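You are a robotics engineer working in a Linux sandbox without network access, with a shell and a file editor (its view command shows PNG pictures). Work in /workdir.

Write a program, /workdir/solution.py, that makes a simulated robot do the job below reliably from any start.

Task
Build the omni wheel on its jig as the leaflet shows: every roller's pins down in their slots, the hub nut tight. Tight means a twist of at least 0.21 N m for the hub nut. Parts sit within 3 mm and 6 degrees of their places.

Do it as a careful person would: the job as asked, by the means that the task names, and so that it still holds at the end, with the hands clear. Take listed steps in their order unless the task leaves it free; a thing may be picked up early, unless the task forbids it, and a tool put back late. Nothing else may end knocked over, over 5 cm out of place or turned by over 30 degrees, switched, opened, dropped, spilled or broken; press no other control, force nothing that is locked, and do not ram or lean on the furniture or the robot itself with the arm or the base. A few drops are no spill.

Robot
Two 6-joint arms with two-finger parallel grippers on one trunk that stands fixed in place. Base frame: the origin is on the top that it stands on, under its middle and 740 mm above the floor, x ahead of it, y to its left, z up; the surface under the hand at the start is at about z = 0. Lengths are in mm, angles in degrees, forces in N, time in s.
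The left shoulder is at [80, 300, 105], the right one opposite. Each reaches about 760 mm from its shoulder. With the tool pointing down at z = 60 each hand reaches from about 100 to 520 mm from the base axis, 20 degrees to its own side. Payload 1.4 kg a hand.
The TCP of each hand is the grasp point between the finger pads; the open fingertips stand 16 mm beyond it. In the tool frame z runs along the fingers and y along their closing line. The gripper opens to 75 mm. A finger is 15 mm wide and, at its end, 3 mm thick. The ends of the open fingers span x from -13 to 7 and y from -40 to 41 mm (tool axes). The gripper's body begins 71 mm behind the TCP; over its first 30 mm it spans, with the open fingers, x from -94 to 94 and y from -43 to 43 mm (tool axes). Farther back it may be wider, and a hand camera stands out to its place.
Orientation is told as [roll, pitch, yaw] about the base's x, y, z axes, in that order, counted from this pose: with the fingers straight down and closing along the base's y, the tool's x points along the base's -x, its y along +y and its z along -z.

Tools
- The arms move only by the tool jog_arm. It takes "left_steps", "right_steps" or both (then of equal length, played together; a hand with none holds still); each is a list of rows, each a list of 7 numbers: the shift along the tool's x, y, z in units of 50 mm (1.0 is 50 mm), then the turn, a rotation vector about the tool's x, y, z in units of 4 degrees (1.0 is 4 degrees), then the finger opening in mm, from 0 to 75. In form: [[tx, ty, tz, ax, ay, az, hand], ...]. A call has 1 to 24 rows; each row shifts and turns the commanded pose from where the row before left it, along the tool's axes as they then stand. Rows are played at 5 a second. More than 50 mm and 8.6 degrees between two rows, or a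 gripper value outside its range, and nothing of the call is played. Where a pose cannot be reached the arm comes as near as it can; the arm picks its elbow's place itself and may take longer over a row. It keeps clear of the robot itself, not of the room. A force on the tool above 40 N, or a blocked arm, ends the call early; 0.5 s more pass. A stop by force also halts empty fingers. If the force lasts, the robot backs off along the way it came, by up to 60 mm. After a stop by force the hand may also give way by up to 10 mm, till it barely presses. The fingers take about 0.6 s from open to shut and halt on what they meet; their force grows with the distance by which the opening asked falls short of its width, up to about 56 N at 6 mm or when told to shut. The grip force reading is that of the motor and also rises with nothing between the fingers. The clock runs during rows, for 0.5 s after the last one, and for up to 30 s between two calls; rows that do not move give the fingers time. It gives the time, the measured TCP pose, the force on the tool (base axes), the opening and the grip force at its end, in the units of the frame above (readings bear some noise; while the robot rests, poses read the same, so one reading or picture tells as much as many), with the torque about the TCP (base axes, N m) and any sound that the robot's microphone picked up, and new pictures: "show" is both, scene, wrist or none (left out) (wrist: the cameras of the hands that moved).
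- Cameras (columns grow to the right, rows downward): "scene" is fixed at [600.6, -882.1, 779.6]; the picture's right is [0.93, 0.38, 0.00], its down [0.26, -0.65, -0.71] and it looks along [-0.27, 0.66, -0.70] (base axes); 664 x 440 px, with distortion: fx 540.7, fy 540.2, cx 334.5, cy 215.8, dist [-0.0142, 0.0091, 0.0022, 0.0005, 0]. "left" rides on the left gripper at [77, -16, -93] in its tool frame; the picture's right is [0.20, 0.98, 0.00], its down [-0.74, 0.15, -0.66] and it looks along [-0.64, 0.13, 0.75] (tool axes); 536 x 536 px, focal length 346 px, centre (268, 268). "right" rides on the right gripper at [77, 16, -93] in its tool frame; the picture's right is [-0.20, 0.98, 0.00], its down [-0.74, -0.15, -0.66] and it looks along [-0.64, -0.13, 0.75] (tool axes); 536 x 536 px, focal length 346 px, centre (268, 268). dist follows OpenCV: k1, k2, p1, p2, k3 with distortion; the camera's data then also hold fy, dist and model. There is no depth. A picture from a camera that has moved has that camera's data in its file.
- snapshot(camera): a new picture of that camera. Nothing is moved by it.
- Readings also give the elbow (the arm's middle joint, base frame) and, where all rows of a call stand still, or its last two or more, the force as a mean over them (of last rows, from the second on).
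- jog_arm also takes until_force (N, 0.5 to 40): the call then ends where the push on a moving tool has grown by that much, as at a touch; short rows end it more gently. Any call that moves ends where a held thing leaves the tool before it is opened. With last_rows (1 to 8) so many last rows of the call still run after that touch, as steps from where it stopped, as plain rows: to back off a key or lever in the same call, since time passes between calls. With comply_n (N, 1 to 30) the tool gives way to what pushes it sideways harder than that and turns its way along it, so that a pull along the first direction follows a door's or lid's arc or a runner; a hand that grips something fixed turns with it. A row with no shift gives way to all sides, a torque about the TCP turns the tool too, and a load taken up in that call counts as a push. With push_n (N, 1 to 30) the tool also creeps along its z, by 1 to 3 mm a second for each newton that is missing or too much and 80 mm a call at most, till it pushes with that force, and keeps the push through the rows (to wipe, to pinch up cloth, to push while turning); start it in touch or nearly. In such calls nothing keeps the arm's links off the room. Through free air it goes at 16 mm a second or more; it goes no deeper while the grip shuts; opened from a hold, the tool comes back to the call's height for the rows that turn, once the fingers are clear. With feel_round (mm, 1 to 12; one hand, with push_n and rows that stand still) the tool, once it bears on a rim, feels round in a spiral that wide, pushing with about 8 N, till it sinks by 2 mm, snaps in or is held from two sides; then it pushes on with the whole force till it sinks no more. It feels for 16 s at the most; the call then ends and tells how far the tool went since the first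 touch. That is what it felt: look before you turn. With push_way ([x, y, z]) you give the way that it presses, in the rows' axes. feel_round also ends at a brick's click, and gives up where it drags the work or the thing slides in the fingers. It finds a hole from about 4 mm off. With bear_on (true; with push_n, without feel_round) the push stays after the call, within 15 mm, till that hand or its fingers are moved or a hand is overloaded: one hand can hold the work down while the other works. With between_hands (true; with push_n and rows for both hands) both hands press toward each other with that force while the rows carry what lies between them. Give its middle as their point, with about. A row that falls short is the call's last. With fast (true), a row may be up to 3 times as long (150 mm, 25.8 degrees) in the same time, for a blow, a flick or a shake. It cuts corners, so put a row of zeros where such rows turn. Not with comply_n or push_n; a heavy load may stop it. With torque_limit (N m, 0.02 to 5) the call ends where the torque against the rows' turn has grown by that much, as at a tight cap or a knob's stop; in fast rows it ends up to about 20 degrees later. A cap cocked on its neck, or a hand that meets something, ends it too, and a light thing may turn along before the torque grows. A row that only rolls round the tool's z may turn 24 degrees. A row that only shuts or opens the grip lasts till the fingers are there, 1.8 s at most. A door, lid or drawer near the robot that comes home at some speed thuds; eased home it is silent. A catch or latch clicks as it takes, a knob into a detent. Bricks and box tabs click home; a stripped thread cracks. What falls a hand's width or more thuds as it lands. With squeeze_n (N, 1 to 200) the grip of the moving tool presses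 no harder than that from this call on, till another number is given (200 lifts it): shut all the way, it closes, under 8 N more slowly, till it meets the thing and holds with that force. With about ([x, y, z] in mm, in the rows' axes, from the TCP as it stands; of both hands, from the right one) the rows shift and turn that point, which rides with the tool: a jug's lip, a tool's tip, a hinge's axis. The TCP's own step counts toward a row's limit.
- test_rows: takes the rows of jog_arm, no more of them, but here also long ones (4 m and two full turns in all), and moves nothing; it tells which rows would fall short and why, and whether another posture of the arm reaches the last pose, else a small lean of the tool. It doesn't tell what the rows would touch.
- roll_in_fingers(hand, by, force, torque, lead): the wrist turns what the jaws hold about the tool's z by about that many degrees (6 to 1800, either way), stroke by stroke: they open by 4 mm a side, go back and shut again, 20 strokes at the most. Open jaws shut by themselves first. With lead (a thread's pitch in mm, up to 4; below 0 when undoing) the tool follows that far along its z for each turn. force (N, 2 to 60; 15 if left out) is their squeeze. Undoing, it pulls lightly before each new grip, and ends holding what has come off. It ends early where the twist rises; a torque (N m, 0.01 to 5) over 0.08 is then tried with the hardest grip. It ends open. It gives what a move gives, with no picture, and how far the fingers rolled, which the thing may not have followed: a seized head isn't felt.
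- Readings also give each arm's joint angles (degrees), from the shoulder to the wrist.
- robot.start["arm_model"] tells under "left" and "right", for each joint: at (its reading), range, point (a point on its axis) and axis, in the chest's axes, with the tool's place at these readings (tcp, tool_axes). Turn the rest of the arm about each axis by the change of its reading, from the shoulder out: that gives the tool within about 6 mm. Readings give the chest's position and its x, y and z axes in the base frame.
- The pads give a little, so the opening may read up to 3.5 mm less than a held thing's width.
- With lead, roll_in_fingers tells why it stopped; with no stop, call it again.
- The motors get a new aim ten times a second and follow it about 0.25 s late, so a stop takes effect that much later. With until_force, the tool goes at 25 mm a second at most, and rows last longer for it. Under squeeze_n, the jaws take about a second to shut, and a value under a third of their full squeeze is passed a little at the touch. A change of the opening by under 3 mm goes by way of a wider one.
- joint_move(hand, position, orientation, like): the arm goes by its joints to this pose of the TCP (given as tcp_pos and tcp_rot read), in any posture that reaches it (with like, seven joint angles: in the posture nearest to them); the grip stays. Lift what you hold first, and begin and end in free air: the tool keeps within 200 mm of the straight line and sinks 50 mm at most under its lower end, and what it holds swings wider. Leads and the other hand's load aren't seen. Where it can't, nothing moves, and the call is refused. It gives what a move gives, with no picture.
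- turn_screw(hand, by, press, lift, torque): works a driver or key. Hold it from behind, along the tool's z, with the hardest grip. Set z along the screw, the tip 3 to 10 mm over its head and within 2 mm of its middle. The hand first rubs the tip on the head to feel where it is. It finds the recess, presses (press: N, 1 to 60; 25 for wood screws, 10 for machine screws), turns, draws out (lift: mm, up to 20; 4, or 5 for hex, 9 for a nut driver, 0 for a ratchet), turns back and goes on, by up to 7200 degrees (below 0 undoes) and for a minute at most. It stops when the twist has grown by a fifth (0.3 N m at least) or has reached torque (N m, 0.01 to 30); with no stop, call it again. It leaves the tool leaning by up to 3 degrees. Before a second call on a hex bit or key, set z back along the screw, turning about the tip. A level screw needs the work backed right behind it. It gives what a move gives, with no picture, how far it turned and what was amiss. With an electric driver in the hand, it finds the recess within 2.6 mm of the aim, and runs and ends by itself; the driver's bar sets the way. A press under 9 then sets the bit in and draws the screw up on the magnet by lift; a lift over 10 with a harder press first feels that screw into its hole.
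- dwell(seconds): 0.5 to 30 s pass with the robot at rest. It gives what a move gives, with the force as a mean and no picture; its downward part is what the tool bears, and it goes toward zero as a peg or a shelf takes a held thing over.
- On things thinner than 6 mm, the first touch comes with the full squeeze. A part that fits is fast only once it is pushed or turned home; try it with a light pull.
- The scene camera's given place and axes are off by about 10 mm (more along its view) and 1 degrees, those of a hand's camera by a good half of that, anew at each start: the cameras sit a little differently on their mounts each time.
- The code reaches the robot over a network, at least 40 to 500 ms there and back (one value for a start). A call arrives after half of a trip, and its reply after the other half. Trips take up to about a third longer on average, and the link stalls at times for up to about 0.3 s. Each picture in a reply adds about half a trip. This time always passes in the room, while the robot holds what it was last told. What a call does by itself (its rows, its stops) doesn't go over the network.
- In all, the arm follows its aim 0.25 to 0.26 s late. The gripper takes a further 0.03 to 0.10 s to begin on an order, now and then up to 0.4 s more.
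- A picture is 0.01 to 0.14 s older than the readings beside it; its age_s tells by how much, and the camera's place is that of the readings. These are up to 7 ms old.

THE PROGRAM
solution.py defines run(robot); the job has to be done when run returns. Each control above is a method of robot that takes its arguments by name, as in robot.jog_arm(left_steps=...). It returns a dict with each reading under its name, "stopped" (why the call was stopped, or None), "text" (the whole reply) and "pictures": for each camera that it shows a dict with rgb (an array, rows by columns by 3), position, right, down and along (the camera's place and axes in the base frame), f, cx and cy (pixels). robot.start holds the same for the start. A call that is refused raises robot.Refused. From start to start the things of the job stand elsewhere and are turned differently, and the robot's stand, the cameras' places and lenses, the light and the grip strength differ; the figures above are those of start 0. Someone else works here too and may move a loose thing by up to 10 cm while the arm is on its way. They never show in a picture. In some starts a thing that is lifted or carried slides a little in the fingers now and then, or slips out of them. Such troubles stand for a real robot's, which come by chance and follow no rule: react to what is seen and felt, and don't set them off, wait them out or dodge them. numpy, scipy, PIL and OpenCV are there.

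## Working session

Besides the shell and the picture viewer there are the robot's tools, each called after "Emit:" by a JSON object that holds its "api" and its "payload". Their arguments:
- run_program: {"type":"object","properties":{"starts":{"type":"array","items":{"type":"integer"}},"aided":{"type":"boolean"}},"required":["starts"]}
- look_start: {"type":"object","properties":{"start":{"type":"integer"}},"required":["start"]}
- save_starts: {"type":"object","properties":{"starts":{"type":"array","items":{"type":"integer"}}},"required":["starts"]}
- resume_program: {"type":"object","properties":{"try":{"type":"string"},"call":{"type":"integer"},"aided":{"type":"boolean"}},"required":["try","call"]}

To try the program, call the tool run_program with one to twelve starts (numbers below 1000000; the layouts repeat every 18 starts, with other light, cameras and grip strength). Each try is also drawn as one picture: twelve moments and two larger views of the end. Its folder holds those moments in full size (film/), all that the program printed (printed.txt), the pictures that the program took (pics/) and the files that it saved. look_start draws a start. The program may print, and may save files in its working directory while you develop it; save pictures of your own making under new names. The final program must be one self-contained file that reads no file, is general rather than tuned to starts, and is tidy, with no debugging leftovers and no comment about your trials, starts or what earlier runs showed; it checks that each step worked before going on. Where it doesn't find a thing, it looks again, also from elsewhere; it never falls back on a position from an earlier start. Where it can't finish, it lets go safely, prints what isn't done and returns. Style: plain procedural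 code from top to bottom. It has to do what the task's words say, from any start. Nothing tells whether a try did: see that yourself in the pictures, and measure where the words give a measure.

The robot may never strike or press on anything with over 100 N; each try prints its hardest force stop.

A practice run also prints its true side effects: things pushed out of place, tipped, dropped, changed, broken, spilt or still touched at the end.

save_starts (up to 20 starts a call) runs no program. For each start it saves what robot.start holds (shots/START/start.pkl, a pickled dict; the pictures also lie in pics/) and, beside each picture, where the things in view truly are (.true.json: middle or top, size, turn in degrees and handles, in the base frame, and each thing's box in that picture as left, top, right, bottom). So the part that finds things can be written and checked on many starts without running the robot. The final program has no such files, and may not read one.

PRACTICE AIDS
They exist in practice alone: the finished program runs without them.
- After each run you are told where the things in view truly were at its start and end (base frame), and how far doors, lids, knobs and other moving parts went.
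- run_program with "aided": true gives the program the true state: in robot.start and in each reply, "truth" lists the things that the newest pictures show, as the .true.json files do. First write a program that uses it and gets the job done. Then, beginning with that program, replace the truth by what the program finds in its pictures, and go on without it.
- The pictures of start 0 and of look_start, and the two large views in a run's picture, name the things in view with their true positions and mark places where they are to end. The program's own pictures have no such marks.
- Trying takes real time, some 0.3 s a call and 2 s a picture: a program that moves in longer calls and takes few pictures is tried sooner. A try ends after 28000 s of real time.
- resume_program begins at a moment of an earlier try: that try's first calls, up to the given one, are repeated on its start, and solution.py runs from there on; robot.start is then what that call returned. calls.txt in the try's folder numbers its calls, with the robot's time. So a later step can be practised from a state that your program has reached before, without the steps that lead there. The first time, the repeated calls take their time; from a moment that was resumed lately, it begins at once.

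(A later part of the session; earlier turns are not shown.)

View /workdir/w/a.png

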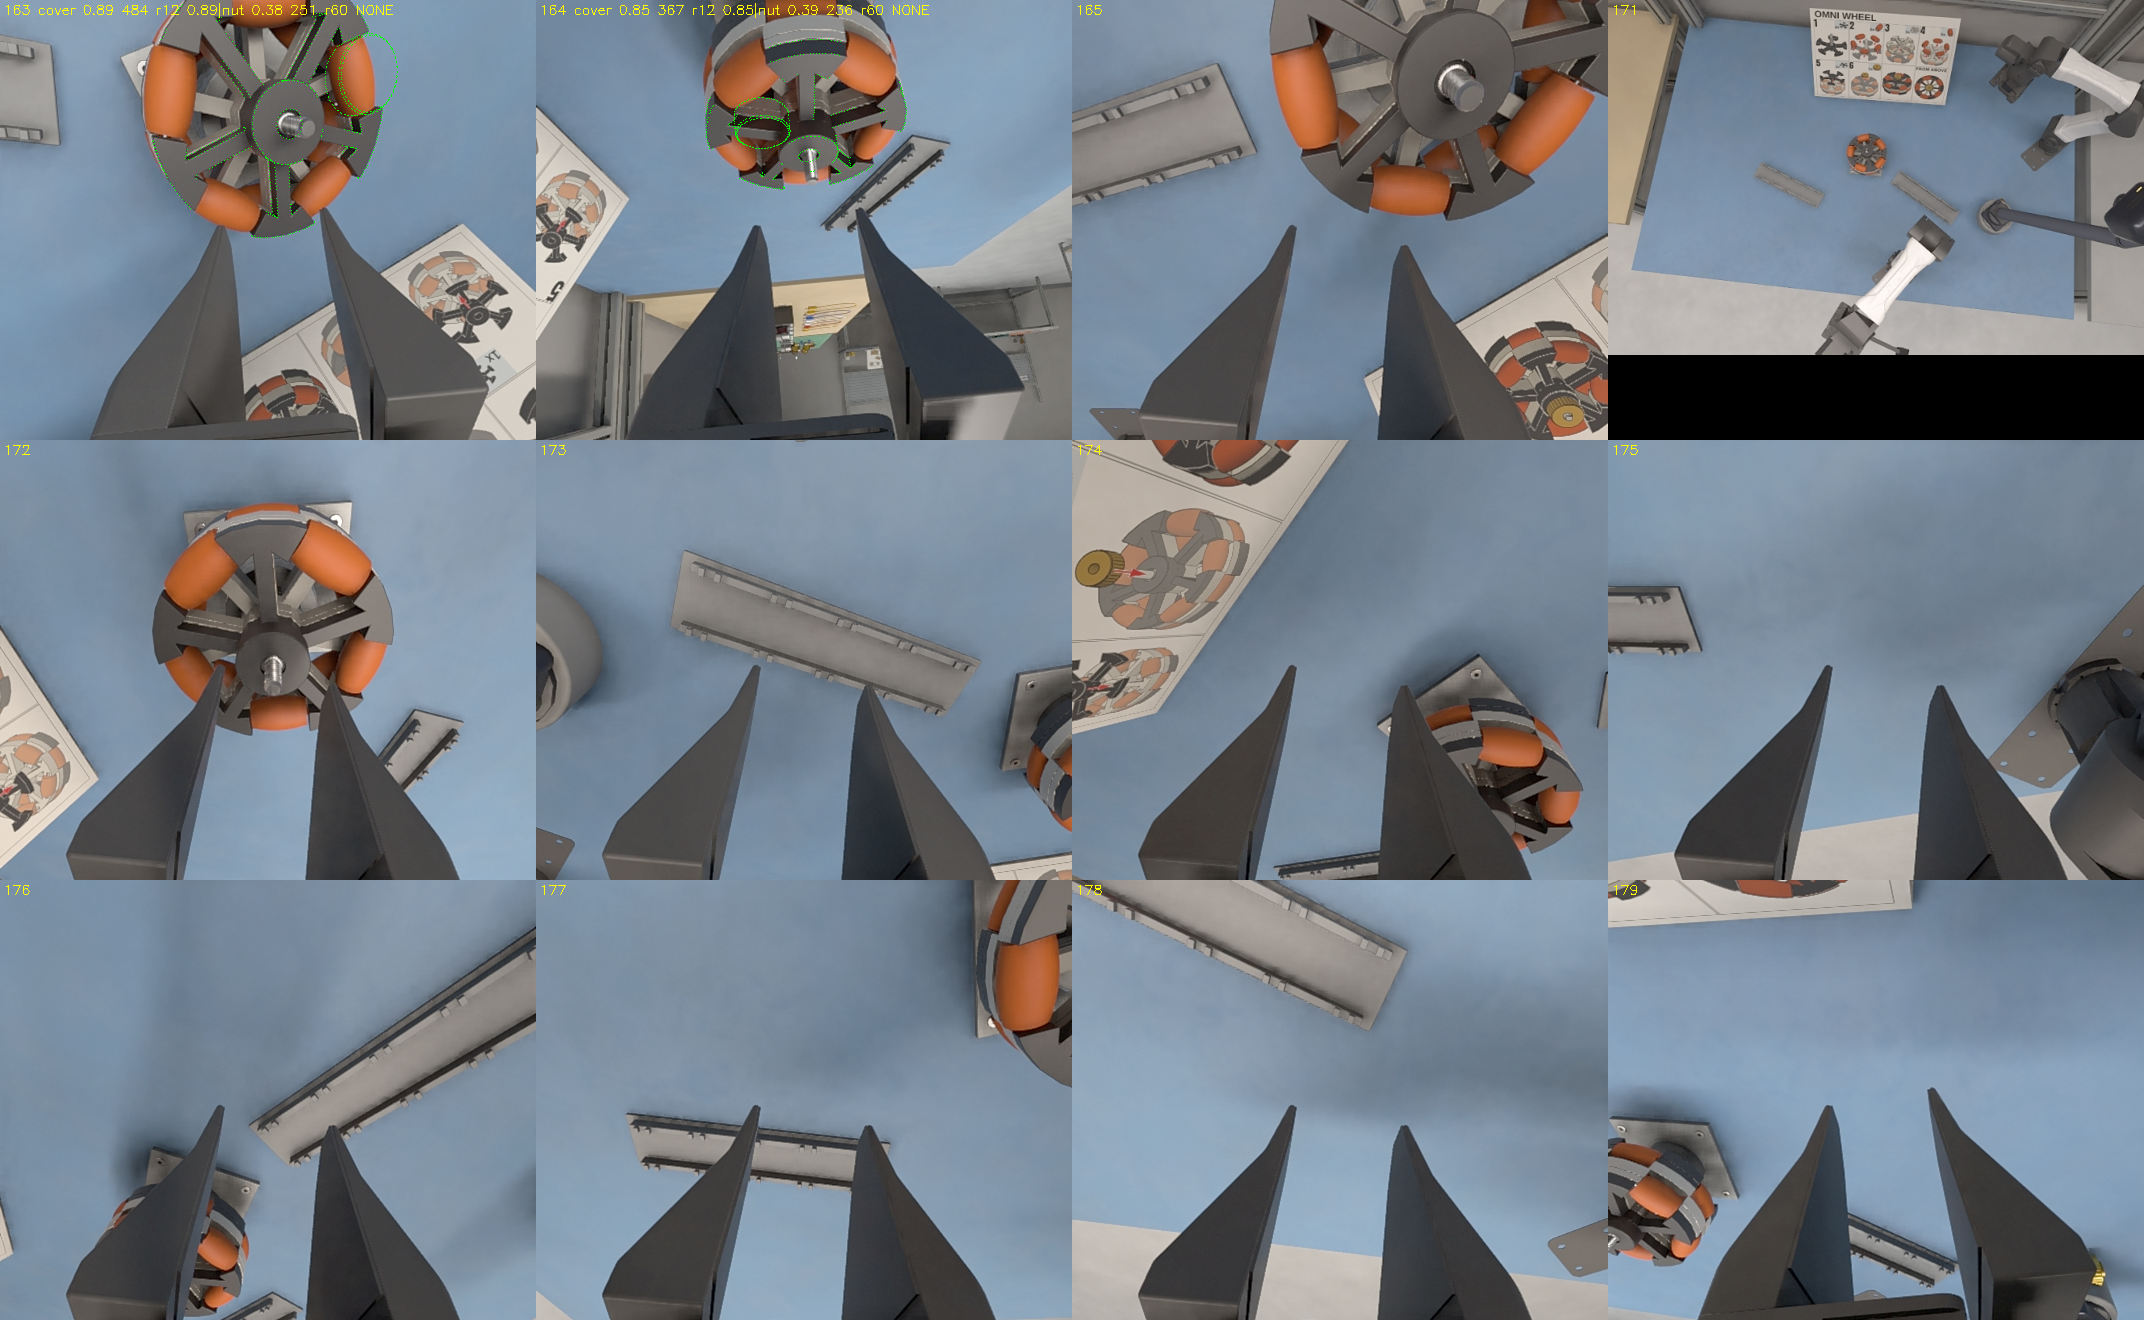

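```bash
cd /workdir/w; cat > z74.py <<'E'
import cv2, numpy as np, glob
R='../runs/022_start74/'
a=cv2.imread(R+'v179.png'); print(a.shape)
f=sorted(glob.glob(R+'pics/*_scene.png')); print(f)
tiles=[cv2.resize(a[330:536,330:536],None,fx=3,fy=3,interpolation=cv2.INTER_CUBIC)[:600,:600]]
for p in (f[0],f[-1]):
    s=cv2.imread(p)
    tiles.append(cv2.resize(s[200:320,420:540],None,fx=5,fy=5,interpolation=cv2.INTER_CUBIC))
cv2.imwrite('a.png',np.hstack(tiles))
E
python3 z74.py; cat ../src/b_space.py
```

```text
(536, 536, 3)
['../runs/022_start74/pics/000_scene.png', '../runs/022_start74/pics/006_scene.png', '../runs/022_start74/pics/201_scene.png', '../runs/022_start74/pics/458_scene.png', '../runs/022_start74/pics/469_scene.png']
# ---------------------------------------------------------------- what is in the way

def solid(pose, half, is_round=False, pad=0.0):
    """A box, or a cylinder along z, with these half sizes and a padding."""
    return pose, np.array(half, float), is_round, pad


def post(pose, radius, z0, z1):
    return solid(pose @ shift(0, 0, (z0 + z1) / 2), (radius, radius, (z1 - z0) / 2), True)


def roller_solid(pose):
    return solid(pose @ turn(1, 90), (BARREL - 0.5, BARREL - 0.5, BARREL_HALF + 2), True)


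def star_solids(pose, z0, z1):
    out = []
    for angle in range(36, 360, 72):
        spoke = pose @ turn(2, angle) @ shift(0, 0, (z0 + z1) / 2)
        out.append(solid(spoke @ shift(25, 0, 0), (25, 4, (z1 - z0) / 2)))
        out.append(solid(spoke @ shift(51, 0, 0), (7, 15, (z1 - z0) / 2)))
    return out


def loose_solids(kind, pose):
    if kind == 'roller':
        return [roller_solid(pose)]
    if kind == 'nut':
        return [post(pose, NUT_RADIUS, 0, NUT_HEIGHT)]
    if kind == 'middle':
        return [post(pose, RIM, 0, MIDDLE_FACE), post(pose, 13, 0, 31.3)]
    return [post(pose, RIM, 0, 8.3), post(pose, 17.4, 0, COVER_TOP)]


def wheel_solids():
    wheel, stage = WORLD['wheel'], WORLD['stage']
    out = [post(wheel, 68, 0, 8), post(wheel, 27, 0, 41), post(wheel, 6, 0, SHAFT_STEP), post(wheel, 4, 0, SHAFT_TOP)]
    face = wheel @ shift(0, 0, HUB_FACE)
    if stage == 'hub':
        out += star_solids(face, -14, 0) + [post(face, 16, -14, 0)]
    else:
        out += [post(face, RIM + 1, -14, 8.5), post(face, 13, 0, 31.3)]
        out += star_solids(face @ turn(2, 36), 8.5, MIDDLE_FACE)
    if stage == 'cover':
        out += loose_solids('cover', face @ shift(0, 0, MIDDLE_FACE))
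    return out + [roller_solid(wheel @ seat(layer, k)) for layer, k in WORLD['seated']]


def seat(layer, k):
    """Place of a roller on the wheel: x along its axis, y towards the shaft."""
    z = HUB_FACE - PIN_DEPTH + layer * MIDDLE_FACE
    return turn(2, 72 * k + 36 * layer) @ shift(ROLLER_CIRCLE, 0, z) @ turn(2, 90)


def room_solids():
    """The camera mast, the arms' feet, the leaflet and the wall behind it."""
    out = [post(shift(8, 0, 0), 47, 0, 45), post(shift(10, 0, 0), 32, 0, 110),
           post(shift(13, 0, 98) @ turn(1, -18.9), 20, 0, 500), solid(shift(-115, 0, 630), (60, 75, 75))]
    for hand in HANDS:
        out += [post(shift(*BASE[hand], 0), 48, 0, 100), solid(shift(*BASE[hand], 8), (38, 102, 10))]
    leaflet = WORLD['leaflet']
    if leaflet is not None:
        out += [solid(leaflet @ turn(0, -27) @ shift(0, 30, 150), (210, 30, 150), pad=7),
                solid(leaflet @ shift(0, 150, 130), (210, 45, 135), pad=7),
                solid(leaflet @ shift(0, 360, 400), (1500, 200, 600))]
    return out


def arm_solids(hand, posture):
    tool = tool_at(hand, posture)
    balls = [solid(shift(*centre), (0, 0, 0), pad=radius + 10) for centre, radius in zip(*arm_spheres(hand, posture)) if radius > 15]
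    return balls + [solid(tool @ shift(-42, 0, -75), (52, 54, 27), pad=10), solid(tool @ shift(-18, 0, -16), (26, 46, 32), pad=10)]


def standing_solids(but=None):
    """All that stands on the bench, but for one loose thing."""
    out = room_solids() + (wheel_solids() if WORLD['wheel'] is not None else [])
    for cradle in WORLD['cradles']:
        out.append(solid(cradle @ shift(0, 0, 1.5), (26, 24, 1.5)))
        out += [solid(cradle @ shift(x, 0, 7), (2.5, 24, 7)) for x in (-20, 20)]
    for thing in WORLD['loose']:
        if thing is not but:
            out += loose_solids(thing['kind'], thing['pose'])
    return out


def obstacles(hand):
    """All that this hand has to keep clear of."""
    return standing_solids() + arm_solids(OTHER[hand], posture_now(OTHER[hand]))


def arm_spheres(hand, posture):
    """Centres and radii of spheres that cover the arm and the gripper's body."""
    rim = [(x, y, -76, 6) for x in (-90, -65, -40, -15, 5) for y in (-40, 0, 40)]
    side = 16 if hand == 'right' else -16
    local = ([(0, 0, z, 38) for z in (90, 130, 170, 210)],
             [(0, 0, 0, 50)] + [(-55, 0, z, 42) for z in (30, 80, 135, 190, 245)],
             [(0, 0, 60, 45), (-70, 0, 65, 42)],
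             rim + [(-44, 0, -125, 42), (-80, 0, -100, 22), (-44, 28, -98, 20), (-44, -28, -98, 20),
                    (0, 0, -98, 20), (40, side / 2, -98, 12), (82, side, -99, 21)])
    centres = [carry(frame, np.array(part, float)[:, :3]) for frame, part in zip(links(hand, posture), local)]
    return np.concatenate(centres, -2), np.array([s[3] for part in local for s in part], float)


def finger_points(opening):
    """Points on the two fingers, in the tool's frame."""
    z, across, outer, side = grid([16, 11, 5, -3, -12, -25, -40, -56], [0, 0.3, 0.65, 1], [0, 1], [-1, 1])
    thick = np.interp(z, [-57, -12, 16], [26, 7.5, 2.7]) * (1 - 0.6 * across)
    far = -5.5 - 0.89 * np.maximum(14 - z, 0)
    return np.c_[7 + across * (far - 7), side * (opening / 2 + outer * thick), z]


def load_points(hand):
    """Points on what the hand holds, in the tool's frame."""
    held = ARM[hand]['held']
    if held is None:
        return np.zeros((0, 3))
    if held['kind'] == 'roller':
        points = np.vstack([at_height(ring(10, 6), z) for z in (-20, 0, 20)])[:, ::-1]
    elif held['kind'] == 'nut':
        points = at_height(ring(NUT_RADIUS, 8), 0)
    else:
        points = np.vstack([at_height(ring(r, n), 0) for r, n in ((RIM, 24), (40, 16), (20, 8))])
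    return carry(held['pose'], points)


def distances(centres, radii, solids):
    """For each set of spheres its distance from the bench and from each solid, up to 60 mm."""
    out = np.full((len(centres), len(solids) + 1), 60.0)
    out[:, 0] = np.minimum((centres[..., 2] - radii).min(1), 60)
    low, high = (centres - radii[:, None]).min(1), (centres + radii[:, None]).max(1)
    for j, (pose, half, is_round, pad) in enumerate(solids):
        size = np.abs(pose[:3, :3]) @ half + pad + 30
        near = ((low < pose[:3, 3] + size) & (high > pose[:3, 3] - size)).all(1)
        if near.any():
            local = np.abs((centres[near] - pose[:3, 3]) @ pose[:3, :3])
            if is_round:
                local[..., 0], local[..., 1] = np.hypot(local[..., 0], local[..., 1]), 0
            beyond = local - half
            signed = np.linalg.norm(np.maximum(beyond, 0), axis=-1) + np.minimum(beyond.max(-1), 0)
            out[near, j + 1] = np.minimum((signed - radii).min(1) - pad, 60)
    return out


def gaps(hand, postures, opening, solids, loaded=False):
    """Distances of the arm, and of the fingers with their load, from the bench and each solid."""
    points = np.vstack([finger_points(opening), load_points(hand)]) if loaded else finger_points(opening)
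    fingers = distances(carry(tool_at(hand, postures), points), np.zeros(len(points)), solids)
    return distances(*arm_spheres(hand, postures), solids), fingers


def way_is_free(hand, corners, opening, solids, margin):
    """Whether a path keeps the margin; at its ends it may be as close as it has to be."""
    path = np.vstack([np.linspace(a, b, int(np.abs(b - a).max() / 2.5) + 2) for a, b in zip(corners, corners[1:])])
    room = slack(hand, path)
    if room.min() < min(room[0], room[-1], 2) - 1:
        return False
    gap = np.hstack(gaps(hand, path, opening, solids, loaded=True))
    gone = np.r_[0, np.cumsum(np.linalg.norm(np.diff(tool_at(hand, path)[:, :3, 3], axis=0), axis=1))][:, None]
    needed = np.minimum(gap[0] + np.clip(0.2 * gone - 3, -1.5, 99), gap[-1] + np.clip(0.2 * (gone[-1] - gone) - 3, -1.5, 99))
    margins = np.full(gap.shape[1], margin)
    margins[[0, len(solids) + 1]] += 25     # loose things may lie on the bench unseen
    return (gap >= np.minimum(needed, margins)).all()


def raised(hand, posture, height):
    """The posture with the shoulder drawn back until the tool is this high."""
    ladder = posture - np.outer(np.arange(0, 50, 1.5), [0, 1, 0, 0, 0, 0])
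    return ladder[np.argmax(np.minimum(tool_at(hand, ladder)[:, 2, 3], height))]


def effort(change):
    """How long a change of posture takes, in degrees of the joint that matters most."""
    return (np.abs(change) * [1, 1.3, 1, 1, 1, 0.6]).max(-1)


def search_way(hand, goal, opening, solids):
    """Corners of a free path that leads through postures strewn about, or None."""
    ends = [posture_now(hand), goal]
    strewn = np.random.uniform([-140, -55, 45, 20, -25, -100], [140, 35, 140, 85, 25, 100], (900, 6))
    near = [raised(hand, end, height) for end in ends for height in (110, 160, 220)]
    near += [posture_for(hand, tool_at(hand, end) @ shift(0, 0, -back)) for end in ends for back in (40, 80)]
    strewn = np.vstack([near, strewn, np.repeat(near, 12, 0) + np.random.normal(0, 12, (12 * len(near), 6))])
    strewn = strewn[slack(hand, strewn) > 3]
    room = np.hstack(gaps(hand, strewn, opening, solids, loaded=True))
    nodes = np.vstack([ends, strewn[(room.min(1) > 20) & (room[:, [0, len(solids) + 1]].min(1) > 45)]])
    lengths, free = effort(nodes[:, None] - nodes), set()
    lengths = np.where(lengths < 70, lengths + lengths ** 2 / 100 + 5, 0)
    for _ in range(250):
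        onward, way = dijkstra(lengths, indices=1, return_predecessors=True)[1], [0]
        while onward[way[-1]] >= 0:
            way.append(onward[way[-1]])
        for a, b in set(zip(way, way[1:])) - free:
            if not way_is_free(hand, nodes[[a, b]], opening, solids, 14):
                lengths[a, b] = lengths[b, a] = 0
            else:
                free.add((a, b))
        if set(zip(way, way[1:])) <= free:
            return list(nodes[way[1:]]) or None
    return None


def find_way(hand, goal, opening):
    """Corners of a free path from the present posture to the goal, or None."""
    start, solids = posture_now(hand), obstacles(hand)
    ways = [[start, goal]]
    for height in (110, 160, 200, 250):
        a, b = raised(hand, start, height), raised(hand, goal, height)
        ways += [[start, a, b, goal], [start, a, goal], [start, b, goal]]
    a, b = raised(hand, start, 190), raised(hand, goal, 190)
    for shoulder, elbow, wrist in ((-20, 115, 70), (-35, 125, 75), (-20, 90, 60), (-10, 60, 60), (-45, 100, 70)):
        for roll in (goal[5], start[5], 0, 90, -90):
            folded = [np.array([q[0], shoulder, elbow, wrist, 0, roll]) for q in (start, goal)]
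            ways += [[start, a, *folded, b, goal], [start, *folded, b, goal], [start, a, *folded, goal]]
    ways.sort(key=lambda way: effort(np.diff(way, axis=0)).sum())
    for margin in (24, 14):
        for way in ways:
            if way_is_free(hand, way, opening, solids, margin):
                return way[1:]
    return search_way(hand, goal, opening, solids)
```

View /workdir/w/a.png

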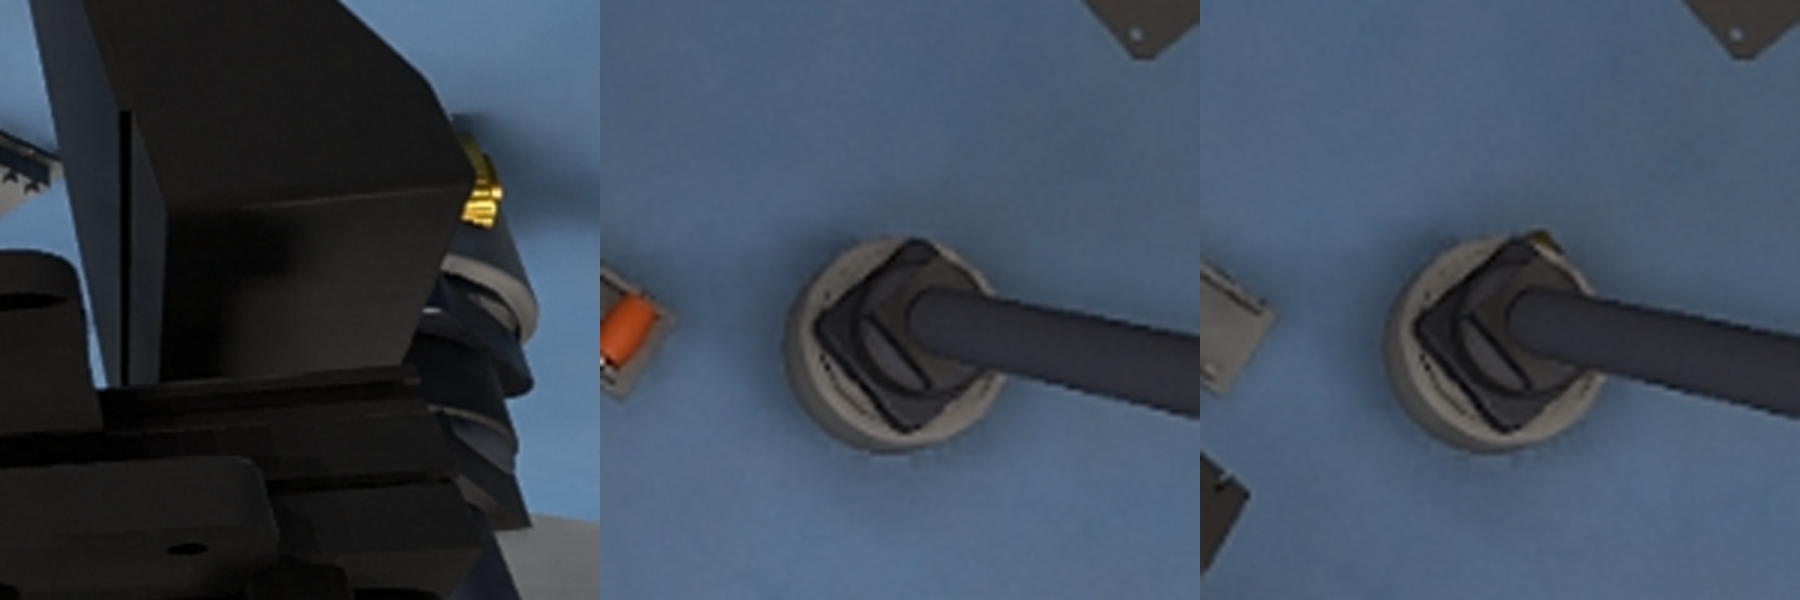

